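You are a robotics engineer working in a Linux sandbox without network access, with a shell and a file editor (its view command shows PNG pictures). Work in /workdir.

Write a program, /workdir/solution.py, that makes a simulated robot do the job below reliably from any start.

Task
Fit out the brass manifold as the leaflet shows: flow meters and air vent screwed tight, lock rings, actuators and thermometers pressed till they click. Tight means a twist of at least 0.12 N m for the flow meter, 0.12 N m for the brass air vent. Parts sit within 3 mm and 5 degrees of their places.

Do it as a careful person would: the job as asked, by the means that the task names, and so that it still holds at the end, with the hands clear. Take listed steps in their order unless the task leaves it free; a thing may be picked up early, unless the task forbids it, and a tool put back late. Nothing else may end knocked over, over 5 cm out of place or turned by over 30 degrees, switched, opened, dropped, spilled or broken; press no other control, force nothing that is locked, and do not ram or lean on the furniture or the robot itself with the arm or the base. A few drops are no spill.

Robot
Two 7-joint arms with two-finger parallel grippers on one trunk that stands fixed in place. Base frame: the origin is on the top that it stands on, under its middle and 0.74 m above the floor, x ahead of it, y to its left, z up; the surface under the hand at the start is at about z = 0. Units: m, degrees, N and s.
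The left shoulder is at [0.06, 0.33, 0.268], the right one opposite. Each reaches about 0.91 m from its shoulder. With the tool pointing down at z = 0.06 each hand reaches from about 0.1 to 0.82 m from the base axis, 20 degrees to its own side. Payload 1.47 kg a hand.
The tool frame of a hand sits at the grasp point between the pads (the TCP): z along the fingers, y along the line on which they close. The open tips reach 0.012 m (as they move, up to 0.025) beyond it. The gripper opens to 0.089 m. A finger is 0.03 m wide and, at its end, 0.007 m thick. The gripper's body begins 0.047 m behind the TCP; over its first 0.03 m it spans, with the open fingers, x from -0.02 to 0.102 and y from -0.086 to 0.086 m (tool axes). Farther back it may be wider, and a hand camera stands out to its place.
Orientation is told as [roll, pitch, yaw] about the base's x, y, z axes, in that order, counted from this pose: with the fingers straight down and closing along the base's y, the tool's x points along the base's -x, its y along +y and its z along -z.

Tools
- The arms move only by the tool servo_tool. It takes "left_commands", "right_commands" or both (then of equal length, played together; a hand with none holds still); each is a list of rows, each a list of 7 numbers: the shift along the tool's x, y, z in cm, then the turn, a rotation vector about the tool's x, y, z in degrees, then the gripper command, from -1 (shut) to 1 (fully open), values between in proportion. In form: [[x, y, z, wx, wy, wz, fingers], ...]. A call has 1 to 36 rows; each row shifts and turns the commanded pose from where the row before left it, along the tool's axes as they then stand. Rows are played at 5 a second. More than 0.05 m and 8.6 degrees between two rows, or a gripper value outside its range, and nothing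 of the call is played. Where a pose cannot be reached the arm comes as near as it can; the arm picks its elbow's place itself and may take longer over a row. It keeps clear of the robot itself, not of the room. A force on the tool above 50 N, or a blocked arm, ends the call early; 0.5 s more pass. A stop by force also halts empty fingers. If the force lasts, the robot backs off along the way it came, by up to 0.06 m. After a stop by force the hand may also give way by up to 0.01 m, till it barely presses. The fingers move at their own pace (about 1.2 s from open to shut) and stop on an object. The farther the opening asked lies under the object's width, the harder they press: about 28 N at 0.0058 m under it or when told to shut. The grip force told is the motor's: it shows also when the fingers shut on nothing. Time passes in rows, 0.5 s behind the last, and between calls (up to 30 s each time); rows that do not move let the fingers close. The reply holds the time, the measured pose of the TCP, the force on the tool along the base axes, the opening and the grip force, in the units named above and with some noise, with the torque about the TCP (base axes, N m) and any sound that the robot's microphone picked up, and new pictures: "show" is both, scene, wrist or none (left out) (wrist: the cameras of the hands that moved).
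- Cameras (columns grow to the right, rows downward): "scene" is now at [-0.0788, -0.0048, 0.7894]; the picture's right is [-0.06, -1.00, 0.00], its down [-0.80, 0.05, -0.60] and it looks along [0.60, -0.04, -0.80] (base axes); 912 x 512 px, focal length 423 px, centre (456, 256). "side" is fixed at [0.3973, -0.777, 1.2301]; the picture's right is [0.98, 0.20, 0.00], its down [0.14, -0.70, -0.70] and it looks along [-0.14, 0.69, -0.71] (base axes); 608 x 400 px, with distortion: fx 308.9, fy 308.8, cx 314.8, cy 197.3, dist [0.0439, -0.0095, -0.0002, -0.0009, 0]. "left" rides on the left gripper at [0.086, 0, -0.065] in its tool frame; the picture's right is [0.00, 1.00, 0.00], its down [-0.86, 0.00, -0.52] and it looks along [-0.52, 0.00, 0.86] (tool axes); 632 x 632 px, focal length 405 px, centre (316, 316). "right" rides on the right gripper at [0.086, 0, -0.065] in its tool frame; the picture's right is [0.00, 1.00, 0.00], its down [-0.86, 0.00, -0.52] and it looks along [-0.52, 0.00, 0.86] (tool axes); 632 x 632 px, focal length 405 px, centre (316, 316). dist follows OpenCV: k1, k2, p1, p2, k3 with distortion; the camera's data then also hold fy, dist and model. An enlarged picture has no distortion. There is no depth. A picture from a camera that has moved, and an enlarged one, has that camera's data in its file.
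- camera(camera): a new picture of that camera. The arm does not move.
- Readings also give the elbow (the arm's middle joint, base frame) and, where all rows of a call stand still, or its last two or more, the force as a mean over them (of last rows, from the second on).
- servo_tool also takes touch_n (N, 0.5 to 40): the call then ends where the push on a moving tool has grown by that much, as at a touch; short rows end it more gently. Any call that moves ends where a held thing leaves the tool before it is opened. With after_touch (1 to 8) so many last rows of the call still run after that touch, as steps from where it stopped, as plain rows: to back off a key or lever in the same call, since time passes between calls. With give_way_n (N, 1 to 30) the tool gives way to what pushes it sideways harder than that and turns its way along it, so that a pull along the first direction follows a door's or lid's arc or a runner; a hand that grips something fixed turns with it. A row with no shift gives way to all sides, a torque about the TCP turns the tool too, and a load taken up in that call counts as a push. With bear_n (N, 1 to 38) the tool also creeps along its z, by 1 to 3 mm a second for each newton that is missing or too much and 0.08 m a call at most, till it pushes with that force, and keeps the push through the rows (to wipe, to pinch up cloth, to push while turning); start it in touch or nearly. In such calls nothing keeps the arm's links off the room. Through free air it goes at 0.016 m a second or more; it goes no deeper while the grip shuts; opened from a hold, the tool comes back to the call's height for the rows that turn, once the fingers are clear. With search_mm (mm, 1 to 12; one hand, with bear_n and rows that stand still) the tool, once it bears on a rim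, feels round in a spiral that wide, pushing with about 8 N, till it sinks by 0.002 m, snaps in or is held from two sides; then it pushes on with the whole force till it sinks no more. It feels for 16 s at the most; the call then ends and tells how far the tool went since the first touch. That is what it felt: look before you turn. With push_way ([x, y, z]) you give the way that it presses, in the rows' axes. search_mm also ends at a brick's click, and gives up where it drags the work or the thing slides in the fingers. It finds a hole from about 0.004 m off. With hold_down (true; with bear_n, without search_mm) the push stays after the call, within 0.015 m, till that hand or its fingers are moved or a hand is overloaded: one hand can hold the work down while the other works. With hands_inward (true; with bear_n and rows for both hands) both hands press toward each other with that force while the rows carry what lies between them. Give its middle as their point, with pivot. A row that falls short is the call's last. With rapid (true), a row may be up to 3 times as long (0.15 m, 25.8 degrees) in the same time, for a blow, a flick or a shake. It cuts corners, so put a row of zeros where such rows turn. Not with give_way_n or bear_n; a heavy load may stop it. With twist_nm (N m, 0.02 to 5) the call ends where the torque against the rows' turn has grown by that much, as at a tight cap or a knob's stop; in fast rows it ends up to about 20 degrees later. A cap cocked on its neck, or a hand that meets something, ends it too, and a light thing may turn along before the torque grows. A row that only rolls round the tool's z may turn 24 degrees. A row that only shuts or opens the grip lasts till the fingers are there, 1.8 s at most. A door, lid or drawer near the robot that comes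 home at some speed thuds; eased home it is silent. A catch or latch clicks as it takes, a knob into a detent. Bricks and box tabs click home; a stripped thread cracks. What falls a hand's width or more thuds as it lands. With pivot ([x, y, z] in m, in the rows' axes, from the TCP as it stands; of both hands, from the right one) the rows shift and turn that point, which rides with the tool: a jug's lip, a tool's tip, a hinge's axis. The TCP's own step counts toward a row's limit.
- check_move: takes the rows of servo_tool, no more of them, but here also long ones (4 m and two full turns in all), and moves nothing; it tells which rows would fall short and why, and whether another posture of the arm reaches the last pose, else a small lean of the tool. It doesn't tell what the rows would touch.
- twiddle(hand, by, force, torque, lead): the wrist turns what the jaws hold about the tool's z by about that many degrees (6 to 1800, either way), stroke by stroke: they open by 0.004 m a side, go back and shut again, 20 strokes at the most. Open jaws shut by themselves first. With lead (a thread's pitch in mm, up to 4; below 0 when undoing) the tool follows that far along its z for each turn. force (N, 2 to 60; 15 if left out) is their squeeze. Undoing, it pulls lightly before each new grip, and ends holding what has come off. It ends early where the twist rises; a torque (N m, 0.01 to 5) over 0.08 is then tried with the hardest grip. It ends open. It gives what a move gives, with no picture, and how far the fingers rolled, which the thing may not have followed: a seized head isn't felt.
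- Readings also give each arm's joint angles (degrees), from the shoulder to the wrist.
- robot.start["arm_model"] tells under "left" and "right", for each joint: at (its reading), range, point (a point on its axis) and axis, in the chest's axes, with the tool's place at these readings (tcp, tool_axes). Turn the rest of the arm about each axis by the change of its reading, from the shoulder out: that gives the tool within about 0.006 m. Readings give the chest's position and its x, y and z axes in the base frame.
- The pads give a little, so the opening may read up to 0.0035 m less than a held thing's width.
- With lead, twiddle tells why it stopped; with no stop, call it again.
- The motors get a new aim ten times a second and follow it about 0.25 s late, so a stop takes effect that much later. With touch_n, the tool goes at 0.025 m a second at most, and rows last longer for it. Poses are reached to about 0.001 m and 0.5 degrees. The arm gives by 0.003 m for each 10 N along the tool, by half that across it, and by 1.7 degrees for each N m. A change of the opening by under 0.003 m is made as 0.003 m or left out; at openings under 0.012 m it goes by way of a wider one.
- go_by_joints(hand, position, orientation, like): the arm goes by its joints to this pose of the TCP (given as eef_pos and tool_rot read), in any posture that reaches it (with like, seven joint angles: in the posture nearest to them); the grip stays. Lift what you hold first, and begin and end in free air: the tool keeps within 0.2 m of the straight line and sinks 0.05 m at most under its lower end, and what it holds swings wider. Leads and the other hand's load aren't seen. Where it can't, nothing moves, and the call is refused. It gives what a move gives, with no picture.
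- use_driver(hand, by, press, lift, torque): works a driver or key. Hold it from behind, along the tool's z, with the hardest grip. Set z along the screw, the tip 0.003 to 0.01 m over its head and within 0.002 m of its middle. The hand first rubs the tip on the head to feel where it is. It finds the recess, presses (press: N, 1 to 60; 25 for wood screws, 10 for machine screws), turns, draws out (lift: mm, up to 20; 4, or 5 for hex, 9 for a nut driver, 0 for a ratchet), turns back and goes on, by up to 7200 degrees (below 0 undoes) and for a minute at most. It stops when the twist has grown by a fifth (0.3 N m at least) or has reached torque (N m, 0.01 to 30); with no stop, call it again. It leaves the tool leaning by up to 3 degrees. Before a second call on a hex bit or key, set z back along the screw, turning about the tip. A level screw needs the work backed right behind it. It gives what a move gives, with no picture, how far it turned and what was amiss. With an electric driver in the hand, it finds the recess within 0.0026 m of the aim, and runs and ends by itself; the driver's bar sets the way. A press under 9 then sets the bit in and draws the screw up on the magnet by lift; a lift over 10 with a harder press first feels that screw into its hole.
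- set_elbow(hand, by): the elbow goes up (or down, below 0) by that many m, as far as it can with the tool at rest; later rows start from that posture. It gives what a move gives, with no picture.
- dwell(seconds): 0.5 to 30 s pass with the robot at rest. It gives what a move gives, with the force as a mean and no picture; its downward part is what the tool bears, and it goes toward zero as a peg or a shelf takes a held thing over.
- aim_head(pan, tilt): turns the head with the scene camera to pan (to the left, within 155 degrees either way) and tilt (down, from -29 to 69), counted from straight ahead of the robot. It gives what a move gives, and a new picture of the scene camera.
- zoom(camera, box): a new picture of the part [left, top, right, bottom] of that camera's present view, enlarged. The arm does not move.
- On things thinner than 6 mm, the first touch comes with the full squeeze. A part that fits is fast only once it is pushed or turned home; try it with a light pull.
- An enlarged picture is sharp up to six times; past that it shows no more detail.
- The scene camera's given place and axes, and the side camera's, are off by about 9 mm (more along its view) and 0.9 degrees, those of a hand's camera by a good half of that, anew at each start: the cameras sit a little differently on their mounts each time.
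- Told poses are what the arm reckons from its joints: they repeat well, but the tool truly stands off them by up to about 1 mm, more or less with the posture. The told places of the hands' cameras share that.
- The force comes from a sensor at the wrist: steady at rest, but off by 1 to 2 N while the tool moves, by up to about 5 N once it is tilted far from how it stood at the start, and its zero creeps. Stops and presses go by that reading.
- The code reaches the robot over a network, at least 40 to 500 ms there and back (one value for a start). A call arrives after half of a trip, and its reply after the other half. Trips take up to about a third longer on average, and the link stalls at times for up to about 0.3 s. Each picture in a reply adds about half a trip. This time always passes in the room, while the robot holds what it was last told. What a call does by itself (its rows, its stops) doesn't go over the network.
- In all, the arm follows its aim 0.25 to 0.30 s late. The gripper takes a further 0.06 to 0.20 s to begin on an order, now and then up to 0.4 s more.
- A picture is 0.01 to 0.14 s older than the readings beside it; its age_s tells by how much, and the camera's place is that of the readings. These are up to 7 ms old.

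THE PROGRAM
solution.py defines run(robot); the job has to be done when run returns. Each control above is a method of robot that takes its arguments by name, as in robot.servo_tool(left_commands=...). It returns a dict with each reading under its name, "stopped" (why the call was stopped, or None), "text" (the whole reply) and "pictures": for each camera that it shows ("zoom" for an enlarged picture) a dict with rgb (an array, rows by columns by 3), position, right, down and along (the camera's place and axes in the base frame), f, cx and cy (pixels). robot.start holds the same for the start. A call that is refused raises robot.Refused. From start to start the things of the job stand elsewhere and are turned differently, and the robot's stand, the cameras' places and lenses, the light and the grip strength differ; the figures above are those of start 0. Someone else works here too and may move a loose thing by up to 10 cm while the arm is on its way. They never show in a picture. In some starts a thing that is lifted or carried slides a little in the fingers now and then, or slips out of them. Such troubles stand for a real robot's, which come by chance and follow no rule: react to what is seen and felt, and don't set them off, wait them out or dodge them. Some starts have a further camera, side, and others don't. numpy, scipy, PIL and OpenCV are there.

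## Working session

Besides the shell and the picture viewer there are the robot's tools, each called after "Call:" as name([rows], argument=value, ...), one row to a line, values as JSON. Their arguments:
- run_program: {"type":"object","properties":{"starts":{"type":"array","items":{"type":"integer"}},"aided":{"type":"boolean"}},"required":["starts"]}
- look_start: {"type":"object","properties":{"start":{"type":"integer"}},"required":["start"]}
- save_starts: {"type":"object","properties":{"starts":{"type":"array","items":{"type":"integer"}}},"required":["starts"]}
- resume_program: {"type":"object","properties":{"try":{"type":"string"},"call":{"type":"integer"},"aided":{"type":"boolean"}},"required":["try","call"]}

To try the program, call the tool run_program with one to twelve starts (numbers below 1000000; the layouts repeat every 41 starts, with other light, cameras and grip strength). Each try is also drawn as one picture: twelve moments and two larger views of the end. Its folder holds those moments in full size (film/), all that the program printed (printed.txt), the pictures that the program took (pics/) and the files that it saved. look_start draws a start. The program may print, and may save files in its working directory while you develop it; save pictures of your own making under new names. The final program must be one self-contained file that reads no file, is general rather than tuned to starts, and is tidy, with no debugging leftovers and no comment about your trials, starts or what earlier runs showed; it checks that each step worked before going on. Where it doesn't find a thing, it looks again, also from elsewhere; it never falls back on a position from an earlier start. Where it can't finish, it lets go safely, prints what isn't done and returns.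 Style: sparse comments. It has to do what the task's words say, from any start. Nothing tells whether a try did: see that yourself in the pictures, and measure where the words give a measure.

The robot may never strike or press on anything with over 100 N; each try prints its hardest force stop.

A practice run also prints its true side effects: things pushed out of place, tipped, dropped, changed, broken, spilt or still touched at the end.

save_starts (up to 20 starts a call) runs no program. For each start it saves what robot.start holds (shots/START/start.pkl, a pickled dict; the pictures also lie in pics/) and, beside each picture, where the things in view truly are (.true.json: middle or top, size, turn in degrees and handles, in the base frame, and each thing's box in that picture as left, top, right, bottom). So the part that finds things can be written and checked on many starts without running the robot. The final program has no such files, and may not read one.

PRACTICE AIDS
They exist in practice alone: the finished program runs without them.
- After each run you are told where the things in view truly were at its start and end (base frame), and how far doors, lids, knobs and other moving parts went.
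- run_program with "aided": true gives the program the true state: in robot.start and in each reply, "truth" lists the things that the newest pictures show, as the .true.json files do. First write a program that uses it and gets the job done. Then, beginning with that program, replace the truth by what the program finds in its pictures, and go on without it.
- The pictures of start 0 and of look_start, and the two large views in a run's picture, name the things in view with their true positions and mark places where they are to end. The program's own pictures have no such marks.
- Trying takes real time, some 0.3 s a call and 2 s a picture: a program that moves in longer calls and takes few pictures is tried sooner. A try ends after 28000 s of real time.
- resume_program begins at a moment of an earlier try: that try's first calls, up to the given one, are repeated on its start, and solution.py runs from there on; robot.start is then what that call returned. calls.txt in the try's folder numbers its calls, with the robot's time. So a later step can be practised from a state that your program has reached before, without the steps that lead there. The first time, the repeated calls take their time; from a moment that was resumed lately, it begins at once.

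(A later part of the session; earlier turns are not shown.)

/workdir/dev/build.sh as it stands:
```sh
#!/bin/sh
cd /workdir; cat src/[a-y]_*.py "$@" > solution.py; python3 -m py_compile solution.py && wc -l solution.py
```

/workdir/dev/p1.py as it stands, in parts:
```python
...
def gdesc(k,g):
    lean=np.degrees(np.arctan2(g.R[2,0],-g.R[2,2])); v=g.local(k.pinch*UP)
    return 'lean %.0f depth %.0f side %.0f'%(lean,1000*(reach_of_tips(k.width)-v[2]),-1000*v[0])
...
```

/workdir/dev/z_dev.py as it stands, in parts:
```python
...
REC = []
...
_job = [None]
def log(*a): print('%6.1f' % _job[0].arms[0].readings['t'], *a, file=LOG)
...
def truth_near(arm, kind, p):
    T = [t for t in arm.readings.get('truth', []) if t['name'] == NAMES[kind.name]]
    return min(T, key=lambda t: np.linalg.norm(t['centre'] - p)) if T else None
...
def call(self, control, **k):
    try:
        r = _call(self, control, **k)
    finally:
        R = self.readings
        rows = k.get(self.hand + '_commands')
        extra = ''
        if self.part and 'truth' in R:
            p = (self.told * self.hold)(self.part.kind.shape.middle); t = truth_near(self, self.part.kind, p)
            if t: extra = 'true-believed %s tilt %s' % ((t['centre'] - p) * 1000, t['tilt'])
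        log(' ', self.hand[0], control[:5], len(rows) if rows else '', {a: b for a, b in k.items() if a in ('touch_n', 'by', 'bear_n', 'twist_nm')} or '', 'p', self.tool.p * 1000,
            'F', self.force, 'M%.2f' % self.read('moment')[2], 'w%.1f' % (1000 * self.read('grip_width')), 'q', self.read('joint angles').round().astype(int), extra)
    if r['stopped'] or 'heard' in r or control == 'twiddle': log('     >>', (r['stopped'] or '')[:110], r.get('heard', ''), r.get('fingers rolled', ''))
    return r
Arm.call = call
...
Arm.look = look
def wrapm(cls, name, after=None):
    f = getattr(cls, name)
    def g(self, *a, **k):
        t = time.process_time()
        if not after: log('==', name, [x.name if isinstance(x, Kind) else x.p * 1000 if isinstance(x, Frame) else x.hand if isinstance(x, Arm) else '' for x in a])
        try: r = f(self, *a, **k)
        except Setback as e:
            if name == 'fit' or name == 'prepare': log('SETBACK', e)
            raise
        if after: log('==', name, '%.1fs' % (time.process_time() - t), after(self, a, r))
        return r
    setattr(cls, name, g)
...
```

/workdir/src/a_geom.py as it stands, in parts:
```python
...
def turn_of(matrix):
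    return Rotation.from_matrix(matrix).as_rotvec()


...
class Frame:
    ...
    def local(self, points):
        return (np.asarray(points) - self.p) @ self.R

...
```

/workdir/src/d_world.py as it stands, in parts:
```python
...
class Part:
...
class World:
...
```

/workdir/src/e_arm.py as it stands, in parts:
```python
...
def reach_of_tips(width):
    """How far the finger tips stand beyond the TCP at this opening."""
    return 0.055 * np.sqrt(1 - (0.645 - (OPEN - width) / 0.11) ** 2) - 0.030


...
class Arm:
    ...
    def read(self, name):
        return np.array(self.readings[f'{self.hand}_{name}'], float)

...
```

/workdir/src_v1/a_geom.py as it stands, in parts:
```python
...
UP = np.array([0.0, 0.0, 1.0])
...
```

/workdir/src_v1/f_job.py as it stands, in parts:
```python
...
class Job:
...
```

```bash
cd /workdir && python3 - <<'E'
s=open('dev/z_dev.py').read()
a=s.index("def wrapm(")
s=s[:a]+'''def gdesc(k, g):
    lean = np.degrees(np.arctan2(g.R[2, 0], -g.R[2, 2])); v = g.local(k.pinch * UP)
    return 'lean %.0f depth %.0f side %.0f' % (lean, 1000 * (reach_of_tips(k.width) - v[2]), -1000 * v[0])
def desc(x):
    if isinstance(x, Kind): return x.name
    if isinstance(x, Frame): return '%s t%.0f' % (x.p * 1000, x.tilt)
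    if isinstance(x, Arm): return x.hand
    if isinstance(x, Part): return '%s %s' % (x.kind.name, desc(x.frame))
    return ''
def truth_of(part):
    arm = _job[0].arms[0]; p = arm.kit(part.middle); t = truth_near(arm, part.kind, p)
    return t and 'true-believed %s true tilt %s' % ((t['centre'] - p) @ arm.kit.R * 1000, t['tilt'])
def wrapm(cls, name, after=None):
    f = getattr(cls, name)
    def g(self, *a, **k):
        t = time.process_time()
        if not after: log('==', name, *[desc(x) for x in a], *([gdesc(a[0].kind, a[2]), 'open %.0f' % (1000 * a[3])] if name == 'pick' else []))
        try: r = f(self, *a, **k)
        except Setback as e:
            if name == 'fit' or name == 'prepare': log('SETBACK', e)
            raise
        if after:
            text = after(self, a, r)
            if text is not None: log('==', name, '%.1fs' % (time.process_time() - t), text)
        return r
    setattr(cls, name, g)
for n in ('prepare', 'fit', 'pick', 'insert', 'press', 'screw', 'approach', 'set_down'): wrapm(Job, n, (lambda s, a, r: a and desc(a[0]) or None) if n == 'set_down' else None)
wrapm(Arm, 'repose'); wrapm(Arm, 'feel_for_hole')
wrapm(Job, 'calibrate', lambda s, a, r: (a[0].hand, a[0].kit.p * 1000, np.degrees(turn_of(a[0].kit.R)).round(2).tolist(), (a[0].eye.p - a[0].mount.p) * 1000, np.degrees(turn_of(a[0].eye.R @ a[0].mount.R.T))))
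wrapm(Job, 'plan_relay', lambda s, a, r: r and desc(r[1]) or 'none')
wrapm(World, 'align', lambda s, a, r: r is not None and '%s %s' % (r[:3] * 1000, np.degrees(r[3:])))
SURE = {}; _last = [0]
_match = World.match
def match(self, kind, *a):
    r = _match(self, kind, *a); _last[0] = max(_last[0], r[1]); return r
World.match = match
def best():
    b, _last[0] = _last[0], 0
    return b
def followed(s, a, r):
    b = best()
    if r: SURE.setdefault(a[1].kind.name, []).append(b)
    if r is False or r and (b < 0.7 or a[1].frame.tilt > 5): return '%s %s sure %.2f %s' % (r, desc(a[1]), b, truth_of(a[1]))
wrapm(World, 'follow', followed)
wrapm(World, 'search', lambda s, a, r: '%s fallen=%s sure %.2f %s %s' % (a[1].name, a[2], best(), r and desc(r), r and truth_of(Part(a[1], r))))
wrapm(World, 'in_seat', lambda s, a, r: '%s sure %.2f %s %s' % (r, best(), desc(a[1]), truth_of(a[1])))
_ch = Job.check_hold
def ch(self, arm, view):
    h = arm.hold; _ch(self, arm, view)
    log('== hold foot', (arm.hold.p - h.p) * 1000, 'turn', np.degrees(turn_of(arm.hold.R @ h.R.T)))
Job.check_hold = ch
def run(robot):
    job = _job[0] = Job(robot)
    try: job.run()
    finally:
        log('SURE', {k: np.percentile(v, [0, 10, 50]).round(2).tolist() for k, v in SURE.items()})
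        pickle.dump(REC, open('rec.pkl', 'wb')); print('t', job.arms[0].readings['t'], 'cpu %.0f' % time.process_time())
'''
s=s.replace("if r['stopped'] or 'heard' in r or control == 'twiddle': log('     >>', (r['stopped'] or '')[:110], r.get('heard', ''), r.get('fingers rolled', ''))","if r['stopped'] or 'heard' in r or control == 'twiddle': log('     >>', (r['stopped'] or '')[:110], r.get('heard', ''), r.get('fingers rolled', ''))\n    if 'search_mm' in k: log(r['text'][:400])")
s=s.replace("finally:\n        R = self.readings","except Setback:\n        log('     >> heard', self.readings.get('heard'), self.readings.get('stopped'))\n        raise\n    finally:\n        R = self.readings")
open('dev/z_dev.py','w').write(s)
E
pip list 2>/dev/null | grep -i -E "flake|lint"; dev/build.sh dev/z_dev.py
```

```text
1492 solution.py
```

Call:
run_program(starts=[0,1,3,4,5,6,7,8,9,24,31,35], aided=true)

```text
start 0: the program ran to its end; ended at 1113 s after 449 calls; force stops 0; side effects: none; picture: runs/011_start0/film.png
truly, at the start (base frame, m): red lock ring middle [0.55, -0.305, 0.019], turned 90.0 degrees; flow meter middle [0.56, -0.23, 0.05], turned 90.0 degrees; flow meter middle [0.5, -0.23, 0.05], turned 90.0 degrees; white actuator middle [0.395, 0.225, 0.039], turned 90.0 degrees; red lock ring middle [0.485, -0.305, 0.019], turned 90.0 degrees; red lock ring middle [0.42, -0.305, 0.019], turned 90.0 degrees; brass air vent middle [0.38, -0.23, 0.047], turned 90.0 degrees; flow meter middle [0.44, -0.23, 0.05], turned 90.0 degrees; white actuator middle [0.555, 0.225, 0.039], turned 90.0 degrees; red thermometer middle [0.54, 0.315, 0.036], turned 90.0 degrees; white actuator middle [0.475, 0.225, 0.039], turned 90.0 degrees;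 blue thermometer middle [0.46, 0.315, 0.036], turned 90.0 degrees; brass manifold middle [0.47, -0.004, 0.061], turned 90.0 degrees; manifold leaflet middle [0.177, 0.005, 0.133], turned 84.0 degrees; manifold kit board middle [0.47, 0.0, 0.019], turned 90.0 degrees
truly, at the end (base frame, m): red lock ring middle [0.415, -0.05, 0.124], turned 131.0 degrees; flow meter middle [0.415, -0.05, 0.125], turned 120.0 degrees; flow meter middle [0.415, 0.0, 0.125], turned 113.0 degrees; white actuator middle [0.525, -0.05, 0.122], turned 73.0 degrees; red lock ring middle [0.415, 0.0, 0.124], turned 142.0 degrees; red lock ring middle [0.415, 0.05, 0.124], turned 125.0 degrees; brass air vent middle [0.415, 0.116, 0.122], turned 123.0 degrees; flow meter middle [0.415, 0.05, 0.125], turned 112.0 degrees; white actuator middle [0.525, 0.05, 0.122], turned 30.0 degrees; red thermometer middle [0.415, -0.116, 0.107], turned 43.0 degrees; white actuator middle [0.525, 0.0, 0.122], turned 29.0 degrees; blue thermometer middle [0.525, -0.116, 0.107], turned 50.0 degrees
The manifold is fitted out.
t 1113.3 cpu 41

start 1: the program ran to its end; ended at 1121 s after 500 calls; force stops 0; side effects: none; picture: runs/011_start1/film.png
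truly, at the start (base frame, m): red lock ring middle [0.65, -0.305, 0.019], turned 90.0 degrees; flow meter middle [0.66, -0.23, 0.05], turned 90.0 degrees; flow meter middle [0.6, -0.23, 0.05], turned 90.0 degrees; white actuator middle [0.495, 0.225, 0.039], turned 90.0 degrees; red lock ring middle [0.585, -0.305, 0.019], turned 90.0 degrees; red lock ring middle [0.52, -0.305, 0.019], turned 90.0 degrees; brass air vent middle [0.48, -0.23, 0.047], turned 90.0 degrees; flow meter middle [0.54, -0.23, 0.05], turned 90.0 degrees; white actuator middle [0.655, 0.225, 0.039], turned 90.0 degrees; red thermometer middle [0.64, 0.315, 0.036], turned 90.0 degrees; white actuator middle [0.575, 0.225, 0.039], turned 90.0 degrees; blue thermometer middle [0.56, 0.315, 0.036], turned 90.0 degrees; manifold leaflet middle [0.247, -0.038, 0.133], turned 83.0 degrees; brass manifold middle [0.57, -0.003, 0.061], turned 90.0 degrees; manifold kit board middle [0.57, 0.0, 0.019], turned 90.0 degrees
truly, at the end (base frame, m): red lock ring middle [0.515, -0.05, 0.124], turned 127.0 degrees; flow meter middle [0.515, -0.05, 0.125], turned 122.0 degrees; flow meter middle [0.515, 0.0, 0.125], turned 121.0 degrees; white actuator middle [0.625, -0.05, 0.122], turned 70.0 degrees; red lock ring middle [0.515, 0.0, 0.124], turned 131.0 degrees; red lock ring middle [0.515, 0.05, 0.124], turned 128.0 degrees; brass air vent middle [0.515, 0.116, 0.122], turned 106.0 degrees; flow meter middle [0.515, 0.05, 0.125], turned 95.0 degrees; white actuator middle [0.625, 0.05, 0.122], turned 30.0 degrees; red thermometer middle [0.515, -0.116, 0.107], turned 50.0 degrees; white actuator middle [0.625, 0.0, 0.122], turned 30.0 degrees; blue thermometer middle [0.625, -0.116, 0.107],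 turned 50.0 degrees
The manifold is fitted out.
t 1121.0 cpu 42

start 3: the program ran to its end; ended at 1198 s after 439 calls; force stops 0; side effects: none; picture: runs/011_start3/film.png
truly, at the start (base frame, m): red lock ring middle [0.55, -0.305, 0.019], turned 90.0 degrees; flow meter middle [0.56, -0.23, 0.05], turned 90.0 degrees; flow meter middle [0.5, -0.23, 0.05], turned 90.0 degrees; white actuator middle [0.395, 0.225, 0.039], turned 90.0 degrees; red lock ring middle [0.485, -0.305, 0.019], turned 90.0 degrees; red lock ring middle [0.42, -0.305, 0.019], turned 90.0 degrees; brass air vent middle [0.38, -0.23, 0.047], turned 90.0 degrees; flow meter middle [0.44, -0.23, 0.05], turned 90.0 degrees; white actuator middle [0.555, 0.225, 0.039], turned 90.0 degrees; red thermometer middle [0.54, 0.315, 0.036], turned 90.0 degrees; white actuator middle [0.475, 0.225, 0.039], turned 90.0 degrees; blue thermometer middle [0.46, 0.315, 0.036], turned 90.0 degrees; manifold leaflet middle [0.196, -0.041, 0.133], turned 84.0 degrees; brass manifold middle [0.47, -0.004, 0.061], turned 90.0 degrees; manifold kit board middle [0.47, 0.0, 0.019], turned 90.0 degrees
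truly, at the end (base frame, m): red lock ring middle [0.415, -0.05, 0.124], turned 131.0 degrees; flow meter middle [0.415, -0.05, 0.125], turned 124.0 degrees; flow meter middle [0.415, 0.0, 0.125], turned 114.0 degrees; white actuator middle [0.525, -0.05, 0.122], turned 70.0 degrees; red lock ring middle [0.415, 0.0, 0.124], turned 140.0 degrees; red lock ring middle [0.415, 0.05, 0.124], turned 126.0 degrees; brass air vent middle [0.415, 0.116, 0.122], turned 123.0 degrees; flow meter middle [0.415, 0.05, 0.125], turned 114.0 degrees; white actuator middle [0.525, 0.05, 0.122], turned 30.0 degrees; red thermometer middle [0.415, -0.116, 0.107], turned 40.0 degrees; white actuator middle [0.525, 0.0, 0.122], turned 19.0 degrees; blue thermometer middle [0.525, -0.116, 0.107], turned 50.0 degrees
Setback: the actuator is no longer where it was.
The manifold is fitted out.
t 1198.3 cpu 41

start 4: the program ran to its end; ended at 1530 s after 714 calls; force stops 0; side effects: none; picture: runs/011_start4/film.png
truly, at the start (base frame, m): red lock ring middle [0.65, -0.305, 0.019], turned 90.0 degrees; flow meter middle [0.66, -0.23, 0.05], turned 90.0 degrees; flow meter middle [0.6, -0.23, 0.05], turned 90.0 degrees; white actuator middle [0.495, 0.225, 0.039], turned 90.0 degrees; red lock ring middle [0.585, -0.305, 0.019], turned 90.0 degrees; red lock ring middle [0.52, -0.305, 0.019], turned 90.0 degrees; brass air vent middle [0.48, -0.23, 0.047], turned 90.0 degrees; flow meter middle [0.54, -0.23, 0.05], turned 90.0 degrees; white actuator middle [0.655, 0.225, 0.039], turned 90.0 degrees; red thermometer middle [0.64, 0.315, 0.036], turned 90.0 degrees; white actuator middle [0.575, 0.225, 0.039], turned 90.0 degrees; blue thermometer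 middle [0.56, 0.315, 0.036], turned 90.0 degrees; manifold leaflet middle [0.274, 0.011, 0.133], turned 82.0 degrees; brass manifold middle [0.57, -0.004, 0.061], turned 90.0 degrees; manifold kit board middle [0.57, 0.0, 0.019], turned 90.0 degrees
truly, at the end (base frame, m): red lock ring middle [0.516, -0.05, 0.124], turned 133.0 degrees; flow meter middle [0.516, -0.05, 0.125], turned 122.0 degrees; flow meter middle [0.516, 0.0, 0.125], turned 113.0 degrees; white actuator middle [0.626, -0.05, 0.122], turned 70.0 degrees; red lock ring middle [0.516, 0.0, 0.124], turned 127.0 degrees; red lock ring middle [0.516, 0.05, 0.124], turned 130.0 degrees; brass air vent middle [0.516, 0.116, 0.122], turned 124.0 degrees; flow meter middle [0.516, 0.05, 0.125], turned 103.0 degrees; white actuator middle [0.626, 0.05, 0.122], turned 30.0 degrees; red thermometer middle [0.516, -0.116, 0.107], turned 50.0 degrees; white actuator middle [0.626, 0.0, 0.122], turned 30.0 degrees; blue thermometer middle [0.626, -0.116, 0.107], turned 50.0 degrees
Setback: the right arm was stopped: stopped in row 2 (right hand): the held thing left the tool; the commanded pose is now the measured one.
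Setback: the right arm was stopped: stopped in row 2 (right hand): the held thing left the tool; the commanded pose is now the measured one.
Setback: the right arm was stopped: stopped in row 2 (right hand): the held thing left the tool; the commanded pose is now the measured one.
Setback: the right arm was stopped: stopped in row 2 (right hand): the held thing left the tool; the commanded pose is now the measured one.
Setback: the right arm was stopped: stopped in row 2 (right hand): the held thing left the tool; the commanded pose is now the measured one.
Setback: the right arm was stopped: stopped in row 2 (right hand): the held thing left the tool; the commanded pose is now the measured one.
Setback: the right arm was stopped: stopped in row 2 (right hand): the held thing left the tool; the commanded pose is now the measured one.
Setback: the right arm was stopped: stopped in row 2 (right hand): the held thing left the tool; the commanded pose is now the measured one.
Setback: the right arm was stopped: stopped in row 2 (right hand): the held thing left the tool; the commanded pose is now the measured one.
The manifold is fitted out.
t 1530.2 cpu 46

start 5: the program ran to its end; ended at 1168 s after 457 calls; force stops 0; side effects: none; picture: runs/011_start5/film.png
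truly, at the start (base frame, m): red lock ring middle [0.55, -0.305, 0.019], turned 90.0 degrees; flow meter middle [0.56, -0.23, 0.05], turned 90.0 degrees; flow meter middle [0.5, -0.23, 0.05], turned 90.0 degrees; white actuator middle [0.395, 0.225, 0.039], turned 90.0 degrees; red lock ring middle [0.485, -0.305, 0.019], turned 90.0 degrees; red lock ring middle [0.42, -0.305, 0.019], turned 90.0 degrees; brass air vent middle [0.38, -0.23, 0.047], turned 90.0 degrees; flow meter middle [0.44, -0.23, 0.05], turned 90.0 degrees; white actuator middle [0.555, 0.225, 0.039], turned 90.0 degrees; red thermometer middle [0.54, 0.315, 0.036], turned 90.0 degrees; white actuator middle [0.475, 0.225, 0.039], turned 90.0 degrees; blue thermometer middle [0.46, 0.315, 0.036], turned 90.0 degrees; brass manifold middle [0.47, -0.004, 0.061], turned 90.0 degrees; manifold leaflet middle [0.211, 0.084, 0.133], turned 90.0 degrees; manifold kit board middle [0.47, 0.0, 0.019], turned 90.0 degrees
truly, at the end (base frame, m): red lock ring middle [0.415, -0.05, 0.124], turned 131.0 degrees; flow meter middle [0.415, -0.05, 0.125], turned 121.0 degrees; flow meter middle [0.415, 0.0, 0.125], turned 112.0 degrees; white actuator middle [0.525, -0.05, 0.122], turned 70.0 degrees; red lock ring middle [0.415, 0.0, 0.124], turned 136.0 degrees; red lock ring middle [0.415, 0.05, 0.124], turned 141.0 degrees; brass air vent middle [0.415, 0.116, 0.122], turned 122.0 degrees; flow meter middle [0.415, 0.05, 0.125], turned 113.0 degrees; white actuator middle [0.525, 0.05, 0.122], turned 30.0 degrees; red thermometer middle [0.415, -0.116, 0.107], turned 40.0 degrees; white actuator middle [0.525, 0.0, 0.122], turned 30.0 degrees; blue thermometer middle [0.525, -0.116, 0.108],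 turned 50.0 degrees
The manifold is fitted out.
t 1168.2 cpu 41

start 6: the program ran to its end; ended at 1206 s after 539 calls; force stops 0; side effects: none; picture: runs/011_start6/film.png
truly, at the start (base frame, m): red lock ring middle [0.55, -0.305, 0.019], turned 90.0 degrees; flow meter middle [0.56, -0.23, 0.05], turned 90.0 degrees; flow meter middle [0.5, -0.23, 0.05], turned 90.0 degrees; white actuator middle [0.395, 0.225, 0.039], turned 90.0 degrees; red lock ring middle [0.485, -0.305, 0.019], turned 90.0 degrees; red lock ring middle [0.42, -0.305, 0.019], turned 90.0 degrees; brass air vent middle [0.38, -0.23, 0.047], turned 90.0 degrees; flow meter middle [0.44, -0.23, 0.05], turned 90.0 degrees; white actuator middle [0.555, 0.225, 0.039], turned 90.0 degrees; red thermometer middle [0.54, 0.315, 0.036], turned 90.0 degrees; white actuator middle [0.475, 0.225, 0.039], turned 90.0 degrees; blue thermometer middle [0.46, 0.315, 0.036], turned 90.0 degrees; manifold leaflet middle [0.204, -0.068, 0.133], turned 93.0 degrees; brass manifold middle [0.47, -0.003, 0.061], turned 90.0 degrees; manifold kit board middle [0.47, 0.0, 0.019], turned 90.0 degrees
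truly, at the end (base frame, m): red lock ring middle [0.416, -0.05, 0.124], turned 129.0 degrees; flow meter middle [0.416, -0.05, 0.125], turned 124.0 degrees; flow meter middle [0.416, 0.0, 0.125], turned 114.0 degrees; white actuator middle [0.526, -0.05, 0.122], turned 70.0 degrees; red lock ring middle [0.416, 0.0, 0.124], turned 141.0 degrees; red lock ring middle [0.416, 0.05, 0.124], turned 125.0 degrees; brass air vent middle [0.416, 0.116, 0.122], turned 123.0 degrees; flow meter middle [0.416, 0.05, 0.125], turned 113.0 degrees; white actuator middle [0.526, 0.05, 0.122], turned 30.0 degrees; red thermometer middle [0.416, -0.116, 0.107], turned 43.0 degrees; white actuator middle [0.526, 0.0, 0.122], turned 29.0 degrees; blue thermometer middle [0.526, -0.116, 0.107], turned 50.0 degrees
Setback: the right arm was stopped: stopped in row 2 (right hand): the held thing left the tool; the commanded pose is now the measured one.
Setback: the right arm was stopped: stopped in row 2 (right hand): the held thing left the tool; the commanded pose is now the measured one.
Setback: the right arm was stopped: stopped in row 2 (right hand): the held thing left the tool; the commanded pose is now the measured one.
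Setback: the actuator is no longer where it was.
The manifold is fitted out.
t 1206.4 cpu 45

start 7: the program ran to its end; ended at 1088 s after 450 calls; force stops 0; side effects: none; picture: runs/011_start7/film.png
truly, at the start (base frame, m): red lock ring middle [0.55, -0.305, 0.019], turned 90.0 degrees; flow meter middle [0.56, -0.23, 0.05], turned 90.0 degrees; flow meter middle [0.5, -0.23, 0.05], turned 90.0 degrees; white actuator middle [0.395, 0.225, 0.039], turned 90.0 degrees; red lock ring middle [0.485, -0.305, 0.019], turned 90.0 degrees; red lock ring middle [0.42, -0.305, 0.019], turned 90.0 degrees; brass air vent middle [0.38, -0.23, 0.047], turned 90.0 degrees; flow meter middle [0.44, -0.23, 0.05], turned 90.0 degrees; white actuator middle [0.555, 0.225, 0.039], turned 90.0 degrees; red thermometer middle [0.54, 0.315, 0.036], turned 90.0 degrees; white actuator middle [0.475, 0.225, 0.039], turned 90.0 degrees; blue thermometer middle [0.46, 0.315, 0.036], turned 90.0 degrees; brass manifold middle [0.47, -0.003, 0.061], turned 90.0 degrees; manifold leaflet middle [0.177, -0.003, 0.133], turned 88.0 degrees; manifold kit board middle [0.47, 0.0, 0.019], turned 90.0 degrees
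truly, at the end (base frame, m): red lock ring middle [0.415, -0.05, 0.124], turned 130.0 degrees; flow meter middle [0.415, -0.05, 0.125], turned 123.0 degrees; flow meter middle [0.415, 0.0, 0.125], turned 113.0 degrees; white actuator middle [0.525, -0.05, 0.122], turned 70.0 degrees; red lock ring middle [0.415, 0.0, 0.124], turned 119.0 degrees; red lock ring middle [0.415, 0.05, 0.124], turned 139.0 degrees; brass air vent middle [0.415, 0.116, 0.122], turned 124.0 degrees; flow meter middle [0.415, 0.05, 0.125], turned 115.0 degrees; white actuator middle [0.525, 0.05, 0.122], turned 30.0 degrees; red thermometer middle [0.415, -0.116, 0.107], turned 40.0 degrees; white actuator middle [0.525, 0.0, 0.122], turned 30.0 degrees; blue thermometer middle [0.525, -0.116, 0.107], turned 50.0 degrees
The manifold is fitted out.
t 1087.7 cpu 41

start 8: the program ran to its end; ended at 1118 s after 526 calls; force stops 0; side effects: none; picture: runs/011_start8/film.png
truly, at the start (base frame, m): red lock ring middle [0.6, -0.305, 0.019], turned 90.0 degrees; flow meter middle [0.61, -0.23, 0.05], turned 90.0 degrees; flow meter middle [0.55, -0.23, 0.05], turned 90.0 degrees; white actuator middle [0.445, 0.225, 0.039], turned 90.0 degrees; red lock ring middle [0.535, -0.305, 0.019], turned 90.0 degrees; red lock ring middle [0.47, -0.305, 0.019], turned 90.0 degrees; brass air vent middle [0.43, -0.23, 0.047], turned 90.0 degrees; flow meter middle [0.49, -0.23, 0.05], turned 90.0 degrees; white actuator middle [0.605, 0.225, 0.039], turned 90.0 degrees; red thermometer middle [0.59, 0.315, 0.036], turned 90.0 degrees; white actuator middle [0.525, 0.225, 0.039], turned 90.0 degrees; blue thermometer middle [0.51, 0.315, 0.036], turned 90.0 degrees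; brass manifold middle [0.52, -0.004, 0.061], turned 90.0 degrees; manifold leaflet middle [0.21, 0.043, 0.133], turned 103.0 degrees; manifold kit board middle [0.52, 0.0, 0.019], turned 90.0 degrees
truly, at the end (base frame, m): red lock ring middle [0.465, -0.05, 0.124], turned 130.0 degrees; flow meter middle [0.465, -0.05, 0.125], turned 123.0 degrees; flow meter middle [0.465, 0.0, 0.125], turned 126.0 degrees; white actuator middle [0.575, -0.05, 0.122], turned 70.0 degrees; red lock ring middle [0.465, 0.0, 0.124], turned 130.0 degrees; red lock ring middle [0.465, 0.05, 0.124], turned 132.0 degrees; brass air vent middle [0.465, 0.116, 0.122], turned 122.0 degrees; flow meter middle [0.465, 0.05, 0.125], turned 96.0 degrees; white actuator middle [0.575, 0.05, 0.122], turned 30.0 degrees; red thermometer middle [0.465, -0.116, 0.107], turned 40.0 degrees; white actuator middle [0.575, 0.0, 0.122], turned 30.0 degrees; blue thermometer middle [0.575, -0.116, 0.107], turned 50.0 degrees
Setback: the left arm was stopped: stopped in row 2 (left hand): the held thing left the tool; the commanded pose is now the measured one.
Setback: the left arm was stopped: stopped in row 2 (left hand): the held thing left the tool; the commanded pose is now the measured one.
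The manifold is fitted out.
t 1118.1 cpu 42

start 9: the program ran to its end; ended at 1170 s after 465 calls; force stops 0; side effects: none; picture: runs/011_start9/film.png
truly, at the start (base frame, m): red lock ring middle [0.65, -0.305, 0.019], turned 90.0 degrees; flow meter middle [0.66, -0.23, 0.05], turned 90.0 degrees; flow meter middle [0.6, -0.23, 0.05], turned 90.0 degrees; white actuator middle [0.495, 0.225, 0.039], turned 90.0 degrees; red lock ring middle [0.585, -0.305, 0.019], turned 90.0 degrees; red lock ring middle [0.52, -0.305, 0.019], turned 90.0 degrees; brass air vent middle [0.48, -0.23, 0.047], turned 90.0 degrees; flow meter middle [0.54, -0.23, 0.05], turned 90.0 degrees; white actuator middle [0.655, 0.225, 0.039], turned 90.0 degrees; red thermometer middle [0.64, 0.315, 0.036], turned 90.0 degrees; white actuator middle [0.575, 0.225, 0.039], turned 90.0 degrees; blue thermometer middle [0.56, 0.315, 0.036], turned 90.0 degrees; brass manifold middle [0.57, -0.003, 0.061], turned 90.0 degrees; manifold leaflet middle [0.254, 0.026, 0.133], turned 90.0 degrees; manifold kit board middle [0.57, 0.0, 0.019], turned 90.0 degrees
truly, at the end (base frame, m): red lock ring middle [0.515, -0.05, 0.124], turned 130.0 degrees; flow meter middle [0.515, -0.05, 0.125], turned 123.0 degrees; flow meter middle [0.515, 0.0, 0.125], turned 114.0 degrees; white actuator middle [0.625, -0.05, 0.122], turned 70.0 degrees; red lock ring middle [0.515, 0.0, 0.124], turned 117.0 degrees; red lock ring middle [0.515, 0.05, 0.124], turned 128.0 degrees; brass air vent middle [0.515, 0.116, 0.122], turned 122.0 degrees; flow meter middle [0.515, 0.05, 0.125], turned 103.0 degrees; white actuator middle [0.625, 0.05, 0.122], turned 30.0 degrees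; red thermometer middle [0.515, -0.116, 0.107], turned 55.0 degrees; white actuator middle [0.625, 0.0, 0.122], turned 29.0 degrees; blue thermometer middle [0.625, -0.116, 0.107], turned 50.0 degrees
The manifold is fitted out.
t 1169.8 cpu 40

start 24: the program ran to its end; ended at 1098 s after 527 calls; force stops 0; side effects: none; picture: runs/011_start24/film.png
truly, at the start (base frame, m): red lock ring middle [0.75, -0.305, 0.019], turned 90.0 degrees; flow meter middle [0.76, -0.23, 0.05], turned 90.0 degrees; flow meter middle [0.7, -0.23, 0.05], turned 90.0 degrees; white actuator middle [0.595, 0.225, 0.039], turned 90.0 degrees; red lock ring middle [0.685, -0.305, 0.019], turned 90.0 degrees; red lock ring middle [0.62, -0.305, 0.019], turned 90.0 degrees; brass air vent middle [0.58, -0.23, 0.047], turned 90.0 degrees; flow meter middle [0.64, -0.23, 0.05], turned 90.0 degrees; white actuator middle [0.755, 0.225, 0.039], turned 90.0 degrees; red thermometer middle [0.74, 0.315, 0.036], turned 90.0 degrees; white actuator middle [0.675, 0.225, 0.039], turned 90.0 degrees; blue thermometer middle [0.66, 0.315, 0.036], turned 90.0 degrees; manifold leaflet middle [0.389, -0.071, 0.133], turned 95.0 degrees
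truly, at the end (base frame, m): red lock ring middle [0.615, -0.05, 0.124], turned 142.0 degrees; flow meter middle [0.615, -0.05, 0.125], turned 112.0 degrees; flow meter middle [0.615, 0.0, 0.125], turned 123.0 degrees; white actuator middle [0.725, -0.05, 0.122], turned 40.0 degrees; red lock ring middle [0.615, 0.0, 0.124], turned 115.0 degrees; red lock ring middle [0.615, 0.05, 0.124], turned 124.0 degrees; brass air vent middle [0.615, 0.116, 0.122], turned 123.0 degrees; flow meter middle [0.615, 0.05, 0.125], turned 93.0 degrees; white actuator middle [0.725, 0.05, 0.122], turned 30.0 degrees; red thermometer middle [0.615, -0.116, 0.107], turned 50.0 degrees; white actuator middle [0.725, 0.0, 0.122], turned 30.0 degrees; blue thermometer middle [0.725, -0.116, 0.107], turned -11.0 degrees; manifold leaflet middle [0.389, -0.071, 0.133], turned 95.0 degrees
Setback: the left arm was stopped: stopped in row 2 (left hand): the held thing left the tool; the commanded pose is now the measured one.
Setback: the left arm was stopped: stopped in row 2 (left hand): the held thing left the tool; the commanded pose is now the measured one.
The manifold is fitted out.
t 1097.7 cpu 42

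start 31: the program ran to its end; ended at 1751 s after 717 calls; force stops 0; side effects: lock ring on the floor; picture: runs/011_start31/film.png
truly, at the start (base frame, m): red lock ring middle [0.75, -0.305, 0.019], turned 90.0 degrees; flow meter middle [0.76, -0.23, 0.05], turned 90.0 degrees; flow meter middle [0.7, -0.23, 0.05], turned 90.0 degrees; white actuator middle [0.595, 0.225, 0.039], turned 90.0 degrees; red lock ring middle [0.685, -0.305, 0.019], turned 90.0 degrees; red lock ring middle [0.62, -0.305, 0.019], turned 90.0 degrees; brass air vent middle [0.58, -0.23, 0.047], turned 90.0 degrees; flow meter middle [0.64, -0.23, 0.05], turned 90.0 degrees; white actuator middle [0.755, 0.225, 0.039], turned 90.0 degrees; red thermometer middle [0.74, 0.315, 0.036], turned 90.0 degrees; white actuator middle [0.675, 0.225, 0.039], turned 90.0 degrees; blue thermometer middle [0.66, 0.315, 0.036], turned 90.0 degrees; manifold leaflet middle [0.354, -0.071, 0.133], turned 107.0 degrees; brass manifold middle [0.67, -0.004, 0.061], turned 90.0 degrees
truly, at the end (base frame, m): red lock ring middle [-1.578, -0.939, -0.726], turned 135.0 degrees; flow meter middle [0.615, -0.051, 0.125], turned 112.0 degrees; flow meter middle [0.615, -0.001, 0.125], turned 112.0 degrees; white actuator middle [0.595, 0.225, 0.039], turned 90.0 degrees; red lock ring middle [0.615, -0.001, 0.124], turned 129.0 degrees; red lock ring middle [0.615, 0.049, 0.124], turned 122.0 degrees; brass air vent middle [0.58, -0.23, 0.047], turned 90.0 degrees; flow meter middle [0.615, 0.049, 0.125], turned 144.0 degrees; white actuator middle [0.755, 0.225, 0.039], turned 90.0 degrees; red thermometer middle [0.74, 0.315, 0.036], turned 90.0 degrees; white actuator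 middle [0.675, 0.225, 0.039], turned 90.0 degrees; blue thermometer middle [0.66, 0.315, 0.036], turned 90.0 degrees; manifold leaflet middle [0.354, -0.071, 0.133], turned 107.0 degrees
Setback: the left arm was stopped: stopped in row 2 (left hand): the held thing left the tool; the commanded pose is now the measured one.
Setback: the left arm was stopped: stopped in row 1 (left hand): the held thing left the tool; the commanded pose is now the measured one.
Setback: the left arm was stopped: stopped in row 2 (left hand): the held thing left the tool; the commanded pose is now the measured one.
Setback: the left arm was stopped: stopped in row 2 (left hand): the held thing left the tool; the commanded pose is now the measured one.
Setback: the lock ring slipped out of the fingers.
Setback: no lock ring is to be found that a hand can take.
Setback: no lock ring is to be found that a hand can take.
Setback: no lock ring is to be found that a hand can take.
Setback: no lock ring is to be found that a hand can take.
Setback: no lock ring is to be found that a hand can take.
Setback: no lock ring is to be found that a hand can take.
Setback: no lock ring is to be found that a hand can take.
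Setback: no lock ring is to be found that a hand can take.
Setback: no lock ring is to be found that a hand can take.
Not done: the lock ring on the FLOW bar, -50 mm from the middle loop.
Not done: the air vent on the FLOW bar, 116 mm from the middle loop.
Not done: the actuator on the RETURN bar, -50 mm from the middle loop.
Not done: the actuator on the RETURN bar, 0 mm from the middle loop.
Not done: the actuator on the RETURN bar, 50 mm from the middle loop.
Not done: the red thermometer on the FLOW bar, -116 mm from the middle loop.
Not done: the blue thermometer on the RETURN bar, -116 mm from the middle loop.
t 1751.0 cpu 292

start 35: the program ran to its end; ended at 1106 s after 431 calls; force stops 0; side effects: none; picture: runs/011_start35/film.png
truly, at the start (base frame, m): red lock ring middle [0.746, 0.103, 0.019], turned 135.0 degrees; flow meter middle [0.7, 0.163, 0.05], turned 135.0 degrees; flow meter middle [0.658, 0.12, 0.05], turned 135.0 degrees; white actuator middle [0.262, 0.368, 0.039], turned 135.0 degrees; red lock ring middle [0.7, 0.057, 0.019], turned 135.0 degrees; red lock ring middle [0.654, 0.011, 0.019], turned 135.0 degrees; brass air vent middle [0.573, 0.035, 0.047], turned 135.0 degrees; flow meter middle [0.615, 0.078, 0.05], turned 135.0 degrees; white actuator middle [0.375, 0.481, 0.039], turned 135.0 degrees; red thermometer middle [0.301, 0.534, 0.036], turned 135.0 degrees; white actuator middle [0.318, 0.424, 0.039], turned 135.0 degrees; blue thermometer middle [0.244, 0.477, 0.036], turned 135.0 degrees; brass manifold middle [0.476, 0.259, 0.061], turned 135.0 degrees; manifold kit board middle [0.474, 0.262, 0.019], turned 135.0 degrees
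truly, at the end (base frame, m): red lock ring middle [0.47, 0.188, 0.124], turned 135.0 degrees; flow meter middle [0.47, 0.188, 0.125], turned 137.0 degrees; flow meter middle [0.434, 0.223, 0.125], turned 138.0 degrees; white actuator middle [0.548, 0.265, 0.122], turned -125.0 degrees; red lock ring middle [0.434, 0.223, 0.124], turned 149.0 degrees; red lock ring middle [0.399, 0.258, 0.124], turned 148.0 degrees; brass air vent middle [0.353, 0.305, 0.122], turned 160.0 degrees; flow meter middle [0.399, 0.258, 0.125], turned 137.0 degrees; white actuator middle [0.477, 0.336, 0.122], turned 85.0 degrees; red thermometer middle [0.516, 0.141, 0.107], turned 65.0 degrees; white actuator middle [0.512, 0.301, 0.122], turned 85.0 degrees; blue thermometer middle [0.594, 0.219, 0.107], turned 75.0 degrees; brass manifold middle [0.476, 0.259, 0.061], turned 135.0 degrees; manifold kit board middle [0.474, 0.262, 0.019], turned 135.0 degrees
The manifold is fitted out.
t 1106.0 cpu 51
```

```bash
cd /workdir; L() { sed -E 's/q \[[^]]*\]//' | cut -c1-170; }; grep -n -m2 -B9 -A4 "held thing" runs/011_start4/log.txt | L; echo ......; grep -B14 -A8 "slipped" runs/011_start31/log.txt | L
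```

```text
378- 701.0   r servo 3 {'touch_n': 12} p [-54.7 -49.6 156. ] F [-4.2 -4.1 29.2] M0.04 w16.0  
379- 701.0      >>  snap 
380- 702.3   r servo 2  p [-54.8 -49.9 156.1] F [7.5 4.2 9. ] M-0.01 w16.0  
381- 703.5   r servo 2  p [-54.9 -49.9 156.1] F [5.8 2.  4.6] M0.00 w16.0  
382- 704.8   r servo 2  p [-54.9 -49.9 156.1] F [4.6 1.6 3.9] M0.01 w16.0  
383- 706.0   r servo 2  p [-54.8 -49.9 156.1] F [4.1 2.1 1.7] M0.00 w16.0  
384- 707.3   r servo 2  p [-54.8 -49.8 156.1] F [2.9 0.4 1.4] M0.01 w16.0  
385- 708.5   r servo 2  p [-54.7 -49.8 156.1] F [ 0.9 -0.5  2.4] M0.01 w16.0  
386- 709.9   r servo 2  p [-54.7 -48.8 170.3] F [ 0.4 -0.3 -0.4] M0.02 w18.9  
387: 709.9      >> stopped in row 2 (right hand): the held thing left the tool; the commanded pose is now the measured one  
388: 709.9 SETBACK the right arm was stopped: stopped in row 2 (right hand): the held thing left the tool; the commanded pose is now the measured one
389- 711.2   r servo 2  p [-54.3 -49.1 184.8] F [ 0.5 -0.4 -0.3] M0.01 w18.9  
390- 712.2   r servo 1  p [-55.6 -48.4 199.7] F [ 0.5 -0.5 -0.2] M0.02 w18.9  
391- 712.2 == fit lock ring [-55. -50. 119.] t0
392- 712.2 == press lock ring [-55.  -50.2 119. ] t0 [-55. -50. 119.] t0
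......
 789.4   r servo 28 {'touch_n': 6} p [  76.6 -306.4   59. ] F [0.  0.5 0.2] M0.01 w40.9  
 790.3   r servo 1  p [  76.8 -306.4   59.5] F [-0.4  0.3  0.1] M0.02 w40.9  
 790.3 VIEW 45 ['g', 'pick', 'aim_at']
 792.0   r servo 5 {'touch_n': 6} p [  75.4 -304.    39. ] F [-0.3  0.4  0.4] M0.01 w40.9  
 792.9   r servo 1  p [  75.2 -304.2   38.9] F [-0.4  0.4  0. ] M0.01 w40.9  
 792.9 VIEW 46 ['g', 'pick', 'aim_at']
 793.9   r servo 1 {'touch_n': 10} p [  75.5 -305.4   39. ] F [0.  0.3 0.3] M0.02 w40.9  
 794.7   r servo 1 {'touch_n': 10} p [  75.6 -305.4   39. ] F [-0.1  0.4  0.3] M0.01 w40.9  
 796.1   r servo 1  p [  75.6 -305.4   39. ] F [0.  1.  0.5] M0.01 w26.8  
 797.1   r servo 2  p [  76.1 -304.7   55. ] F [-0.3  0.7 -0.3] M0.00 w26.8  true-believed [-0.6 -0.2  0.2] tilt 0
 799.0   r servo 6  p [  75.  -305.9  199.6] F [-0.3  0.5 -0.7] M0.00 w26.8  true-believed [ 0.5 -0.2  0.6] tilt 0
 799.0 == insert [-55. -50. 119.] t0
 800.8      >> heard thud stopped in row 6 (right hand): the held thing left the tool; the commanded pose is now the measured one
 800.8   r servo 9  p [  -4.9 -151.1  203.8] F [ 0.2 -0.   0.1] M0.01 w0.0  
 800.8 SETBACK the lock ring slipped out of the fingers
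 800.8 == fit lock ring [-55. -50. 119.] t0
 802.8   r servo 1  p [  -4.7 -150.8  203.6] F [0.  0.5 0.3] M0.01 w88.4  
 802.8      >>  thud, thud 
 804.6   r servo 6  p [ -77.2 -167.8  203.5] F [-0.2  0.6  0. ] M-0.03 w88.4  
 805.5   r servo 1  p [ -76.7 -167.9  203.5] F [-0.1  0.4  0.4] M-0.02 w88.4  
 805.5 VIEW 47 ['fit', 'find', 'view_of']
 805.5 == in_seat 0.8s False sure 0.00 lock ring [  -2.  -150.3  176.7] t0 true-believed [-52.8 150.  -59.6] true tilt 0
 805.5 == search 0.0s lock ring fallen=False sure 0.00 None None
```

```bash
cd /workdir && for d in runs/011_*; do echo $d $(grep SURE $d/log.txt | cut -c13-); done; grep -h -E "== (follow|align [0-9.]+s False|repose|feel_for_hole)" runs/011_*/log.txt | cut -c1-150 | head -50
```

```text
runs/011_start0 {'flow meter': [0.79, 0.86, 0.97], 'lock ring': [0.82, 0.93, 1.01], 'air vent': [0.71, 0.73, 0.91], 'actuator': [0.8, 0.86, 1.01], 'blue thermometer': [0.92, 0.93, 1.05], 'red thermometer': [0.97, 0.98, 1.05]}
runs/011_start1 {'flow meter': [0.66, 0.88, 1.02], 'lock ring': [0.92, 1.0, 1.06], 'air vent': [0.72, 0.78, 1.03], 'actuator': [0.78, 0.8, 0.96], 'blue thermometer': [0.95, 0.96, 1.01], 'red thermometer': [0.95, 0.96, 0.99]}
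runs/011_start24 {'flow meter': [0.67, 0.77, 0.91], 'lock ring': [0.74, 0.92, 0.97], 'air vent': [0.55, 0.6, 0.87], 'actuator': [0.75, 0.85, 0.99], 'red thermometer': [0.93, 0.96, 1.01], 'blue thermometer': [1.01, 1.02, 1.05]}
runs/011_start3 {'flow meter': [0.66, 0.85, 0.97], 'lock ring': [0.86, 0.99, 1.04], 'air vent': [0.62, 0.65, 0.9], 'actuator': [0.81, 0.83, 1.02], 'blue thermometer': [0.95, 0.96, 1.04], 'red thermometer': [0.96, 0.98, 1.05]}
runs/011_start31 {'flow meter': [0.61, 0.78, 1.0], 'lock ring': [0.91, 1.0, 1.08], 'air vent': [0.91, 0.94, 1.0], 'actuator': [0.78, 0.85, 1.04], 'red thermometer': [1.01, 1.01, 1.04], 'blue thermometer': [1.01, 1.01, 1.04]}
runs/011_start35 {'flow meter': [0.63, 0.91, 1.0], 'lock ring': [0.91, 0.97, 1.04], 'air vent': [0.92, 0.98, 1.07], 'actuator': [0.82, 0.88, 0.99], 'red thermometer': [0.96, 0.99, 1.07], 'blue thermometer': [0.85, 0.98, 1.05]}
runs/011_start4 {'flow meter': [0.58, 0.76, 1.02], 'lock ring': [0.91, 0.93, 1.02], 'air vent': [0.65, 0.65, 1.01], 'actuator': [0.75, 0.79, 0.99], 'blue thermometer': [0.91, 0.95, 1.04], 'red thermometer': [0.97, 0.99, 1.04]}
runs/011_start5 {'flow meter': [0.74, 0.8, 0.97], 'lock ring': [0.95, 0.97, 1.01], 'air vent': [0.7, 0.72, 0.96], 'actuator': [0.8, 0.86, 1.01], 'blue thermometer': [0.8, 0.92, 1.05], 'red thermometer': [0.82, 0.91, 1.05]}
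runs/011_start6 {'flow meter': [0.82, 0.9, 0.95], 'lock ring': [0.67, 0.95, 0.97], 'air vent': [0.65, 0.69, 0.86], 'actuator': [0.84, 0.89, 1.05], 'blue thermometer': [0.93, 0.96, 1.05], 'red thermometer': [0.96, 0.97, 1.06]}
runs/011_start7 {'flow meter': [0.81, 0.85, 1.04], 'lock ring': [0.86, 0.99, 1.06], 'air vent': [0.73, 0.74, 1.03], 'actuator': [0.82, 0.85, 1.0], 'blue thermometer': [0.92, 0.95, 1.05], 'red thermometer': [0.97, 0.98, 1.04]}
runs/011_start8 {'flow meter': [0.62, 0.86, 0.96], 'lock ring': [0.93, 0.96, 1.01], 'air vent': [0.64, 0.67, 0.96], 'actuator': [0.78, 0.81, 0.98], 'blue thermometer': [0.91, 0.93, 1.05], 'red thermometer': [0.95, 0.98, 1.04]}
runs/011_start9 {'flow meter': [0.84, 0.87, 1.03], 'lock ring': [0.9, 0.96, 1.04], 'air vent': [0.58, 0.64, 1.02], 'actuator': [0.81, 0.85, 1.01], 'blue thermometer': [0.92, 0.98, 1.06], 'red thermometer': [0.96, 0.98, 1.07]}
 518.4 == feel_for_hole
 873.9 == feel_for_hole
  99.9 == follow 0.1s True flow meter [ -31.2 -231.2   13.3] t1 sure 0.66 true-believed [1.1 1.6 2.1] true tilt 0
 101.8 == follow 0.0s True flow meter [  29.6 -230.3   13.1] t1 sure 0.67 true-believed [1.4 1.1 1.7] true tilt 0
 436.3 == follow 0.1s True air vent [ -91.3 -229.6   12.4] t0 sure 0.69 true-believed [ 2.4 -0.8  2.8] true tilt 0
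 708.7 == follow 0.1s True air vent [ -91.2 -230.8   12.7] t1 sure 0.61 true-believed [2.7 0.4 2.5] true tilt 0
 712.2 == follow 0.1s True air vent [ -91.2 -230.7   13. ] t1 sure 0.55 true-believed [2.8 0.3 2.2] true tilt 0
 228.4 == follow 0.0s True flow meter [  90.4 -230.7   12.8] t1 sure 0.66 true-believed [-0.9  0.8  2.7] true tilt 0
 714.9 == follow 0.1s True air vent [ -90.8 -231.1   12.4] t0 sure 0.67 true-believed [0.3 1.  3.3] true tilt 0
 719.2 == follow 0.1s True air vent [ -91.  -231.    12.5] t0 sure 0.62 true-believed [0.4 0.9 3.2] true tilt 0
 916.5 == follow 0.1s False actuator [  6.1 225.7  12.1] t0 sure 0.00 true-believed [79.6 -0.7  0.5] true tilt 0
 100.6 == follow 0.1s True flow meter [ -33.3 -228.8   12.9] t1 sure 0.61 true-believed [ 4.2 -1.3  2.4] true tilt 0
1267.8 == repose [-249.5 -378.7  373.5] t180
1282.1 == repose [  -8.2 -184.4  200. ] t170
1298.1 == repose [-245.2 -380.5  357.1] t180
1312.3 == repose [ -19.2 -120.2  200. ] t170
1317.6 == follow 0.1s False air vent [ -89.5 -225.8   13.5] t0 sure 0.35 true-believed [-0.3 -3.7  2.2] true tilt 0
1332.3 == repose [-23.2  25.8 200. ] t170
1340.9 == align 0.2s False
1340.9 == follow 0.1s False actuator [  4.9 225.8  12.1] t0 sure 0.13 true-believed [-0.  -0.1  0.1] true tilt 0
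1340.9 == follow 0.1s False actuator [-75.  225.9  12. ] t0 sure 0.08 true-believed [-0.1 -0.1  0.3] true tilt 0
1374.5 == repose [-245.2 -380.5  357.1] t180
1395.1 == repose [ -76.  -168.1  200. ] t155
1411.3 == repose [-68.7 -32.9 200. ] t155
1416.6 == align 0.2s False
1421.0 == repose [-245.2 -380.5  357.1] t180
1436.6 == repose [  -8.1 -184.4  200. ] t170
1443.2 == follow 0.1s False air vent [ -77.7 -235.6   12. ] t0 sure 0.14 true-believed [-12.    6.3   3.7] true tilt 0
1466.2 == repose [  1.1 -34.7 200. ] t170
1473.8 == align 0.2s False
1479.7 == repose [-245.2 -380.5  357.1] t180
1493.9 == repose [ -19.2 -120.2  200. ] t170
1499.4 == follow 0.0s False air vent [ -79.7 -199.6   12. ] t0 sure 0.10 true-believed [-10.1 -29.7   3.7] true tilt 0
1514.5 == repose [-23.2  25.8 200. ] t170
1521.6 == align 0.2s False
1521.6 == follow 0.1s False actuator [  5.  225.7  12. ] t0 sure 0.11 true-believed [-0.   0.1  0.2] true tilt 0
1521.6 == follow 0.1s False actuator [-74.9 225.6  12. ] t0 sure 0.07 true-believed [-0.2  0.2  0.2] true tilt 0
1555.3 == repose [-245.2 -380.5  357.1] t180
1575.9 == repose [ -76.  -168.1  200. ] t155
1592.7 == repose [-68.7 -32.9 200. ] t155
1597.8 == align 0.2s False
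1602.5 == repose [-245.2 -380.5  357.1] t180
1616.8 == repose [  -8.1 -184.4  200. ] t170
1622.1 == follow 0.1s False air vent [ -77.9 -235.9   12. ] t0 sure 0.22 true-believed [-11.8   6.7   3.7] true tilt 0
1644.1 == repose [  1.1 -34.7 200. ] t170
1651.0 == align 0.2s False
1656.8 == repose [-245.2 -380.5  357.1] t180
1670.9 == repose [ -19.2 -120.2  200. ] t170
1677.8 == follow 0.1s False air vent [ -79.2 -199.5   12. ] t0 sure 0.10 true-believed [-10.6 -29.8   3.7] true tilt 0
1693.6 == repose [-23.2  25.8 200. ] t170
```

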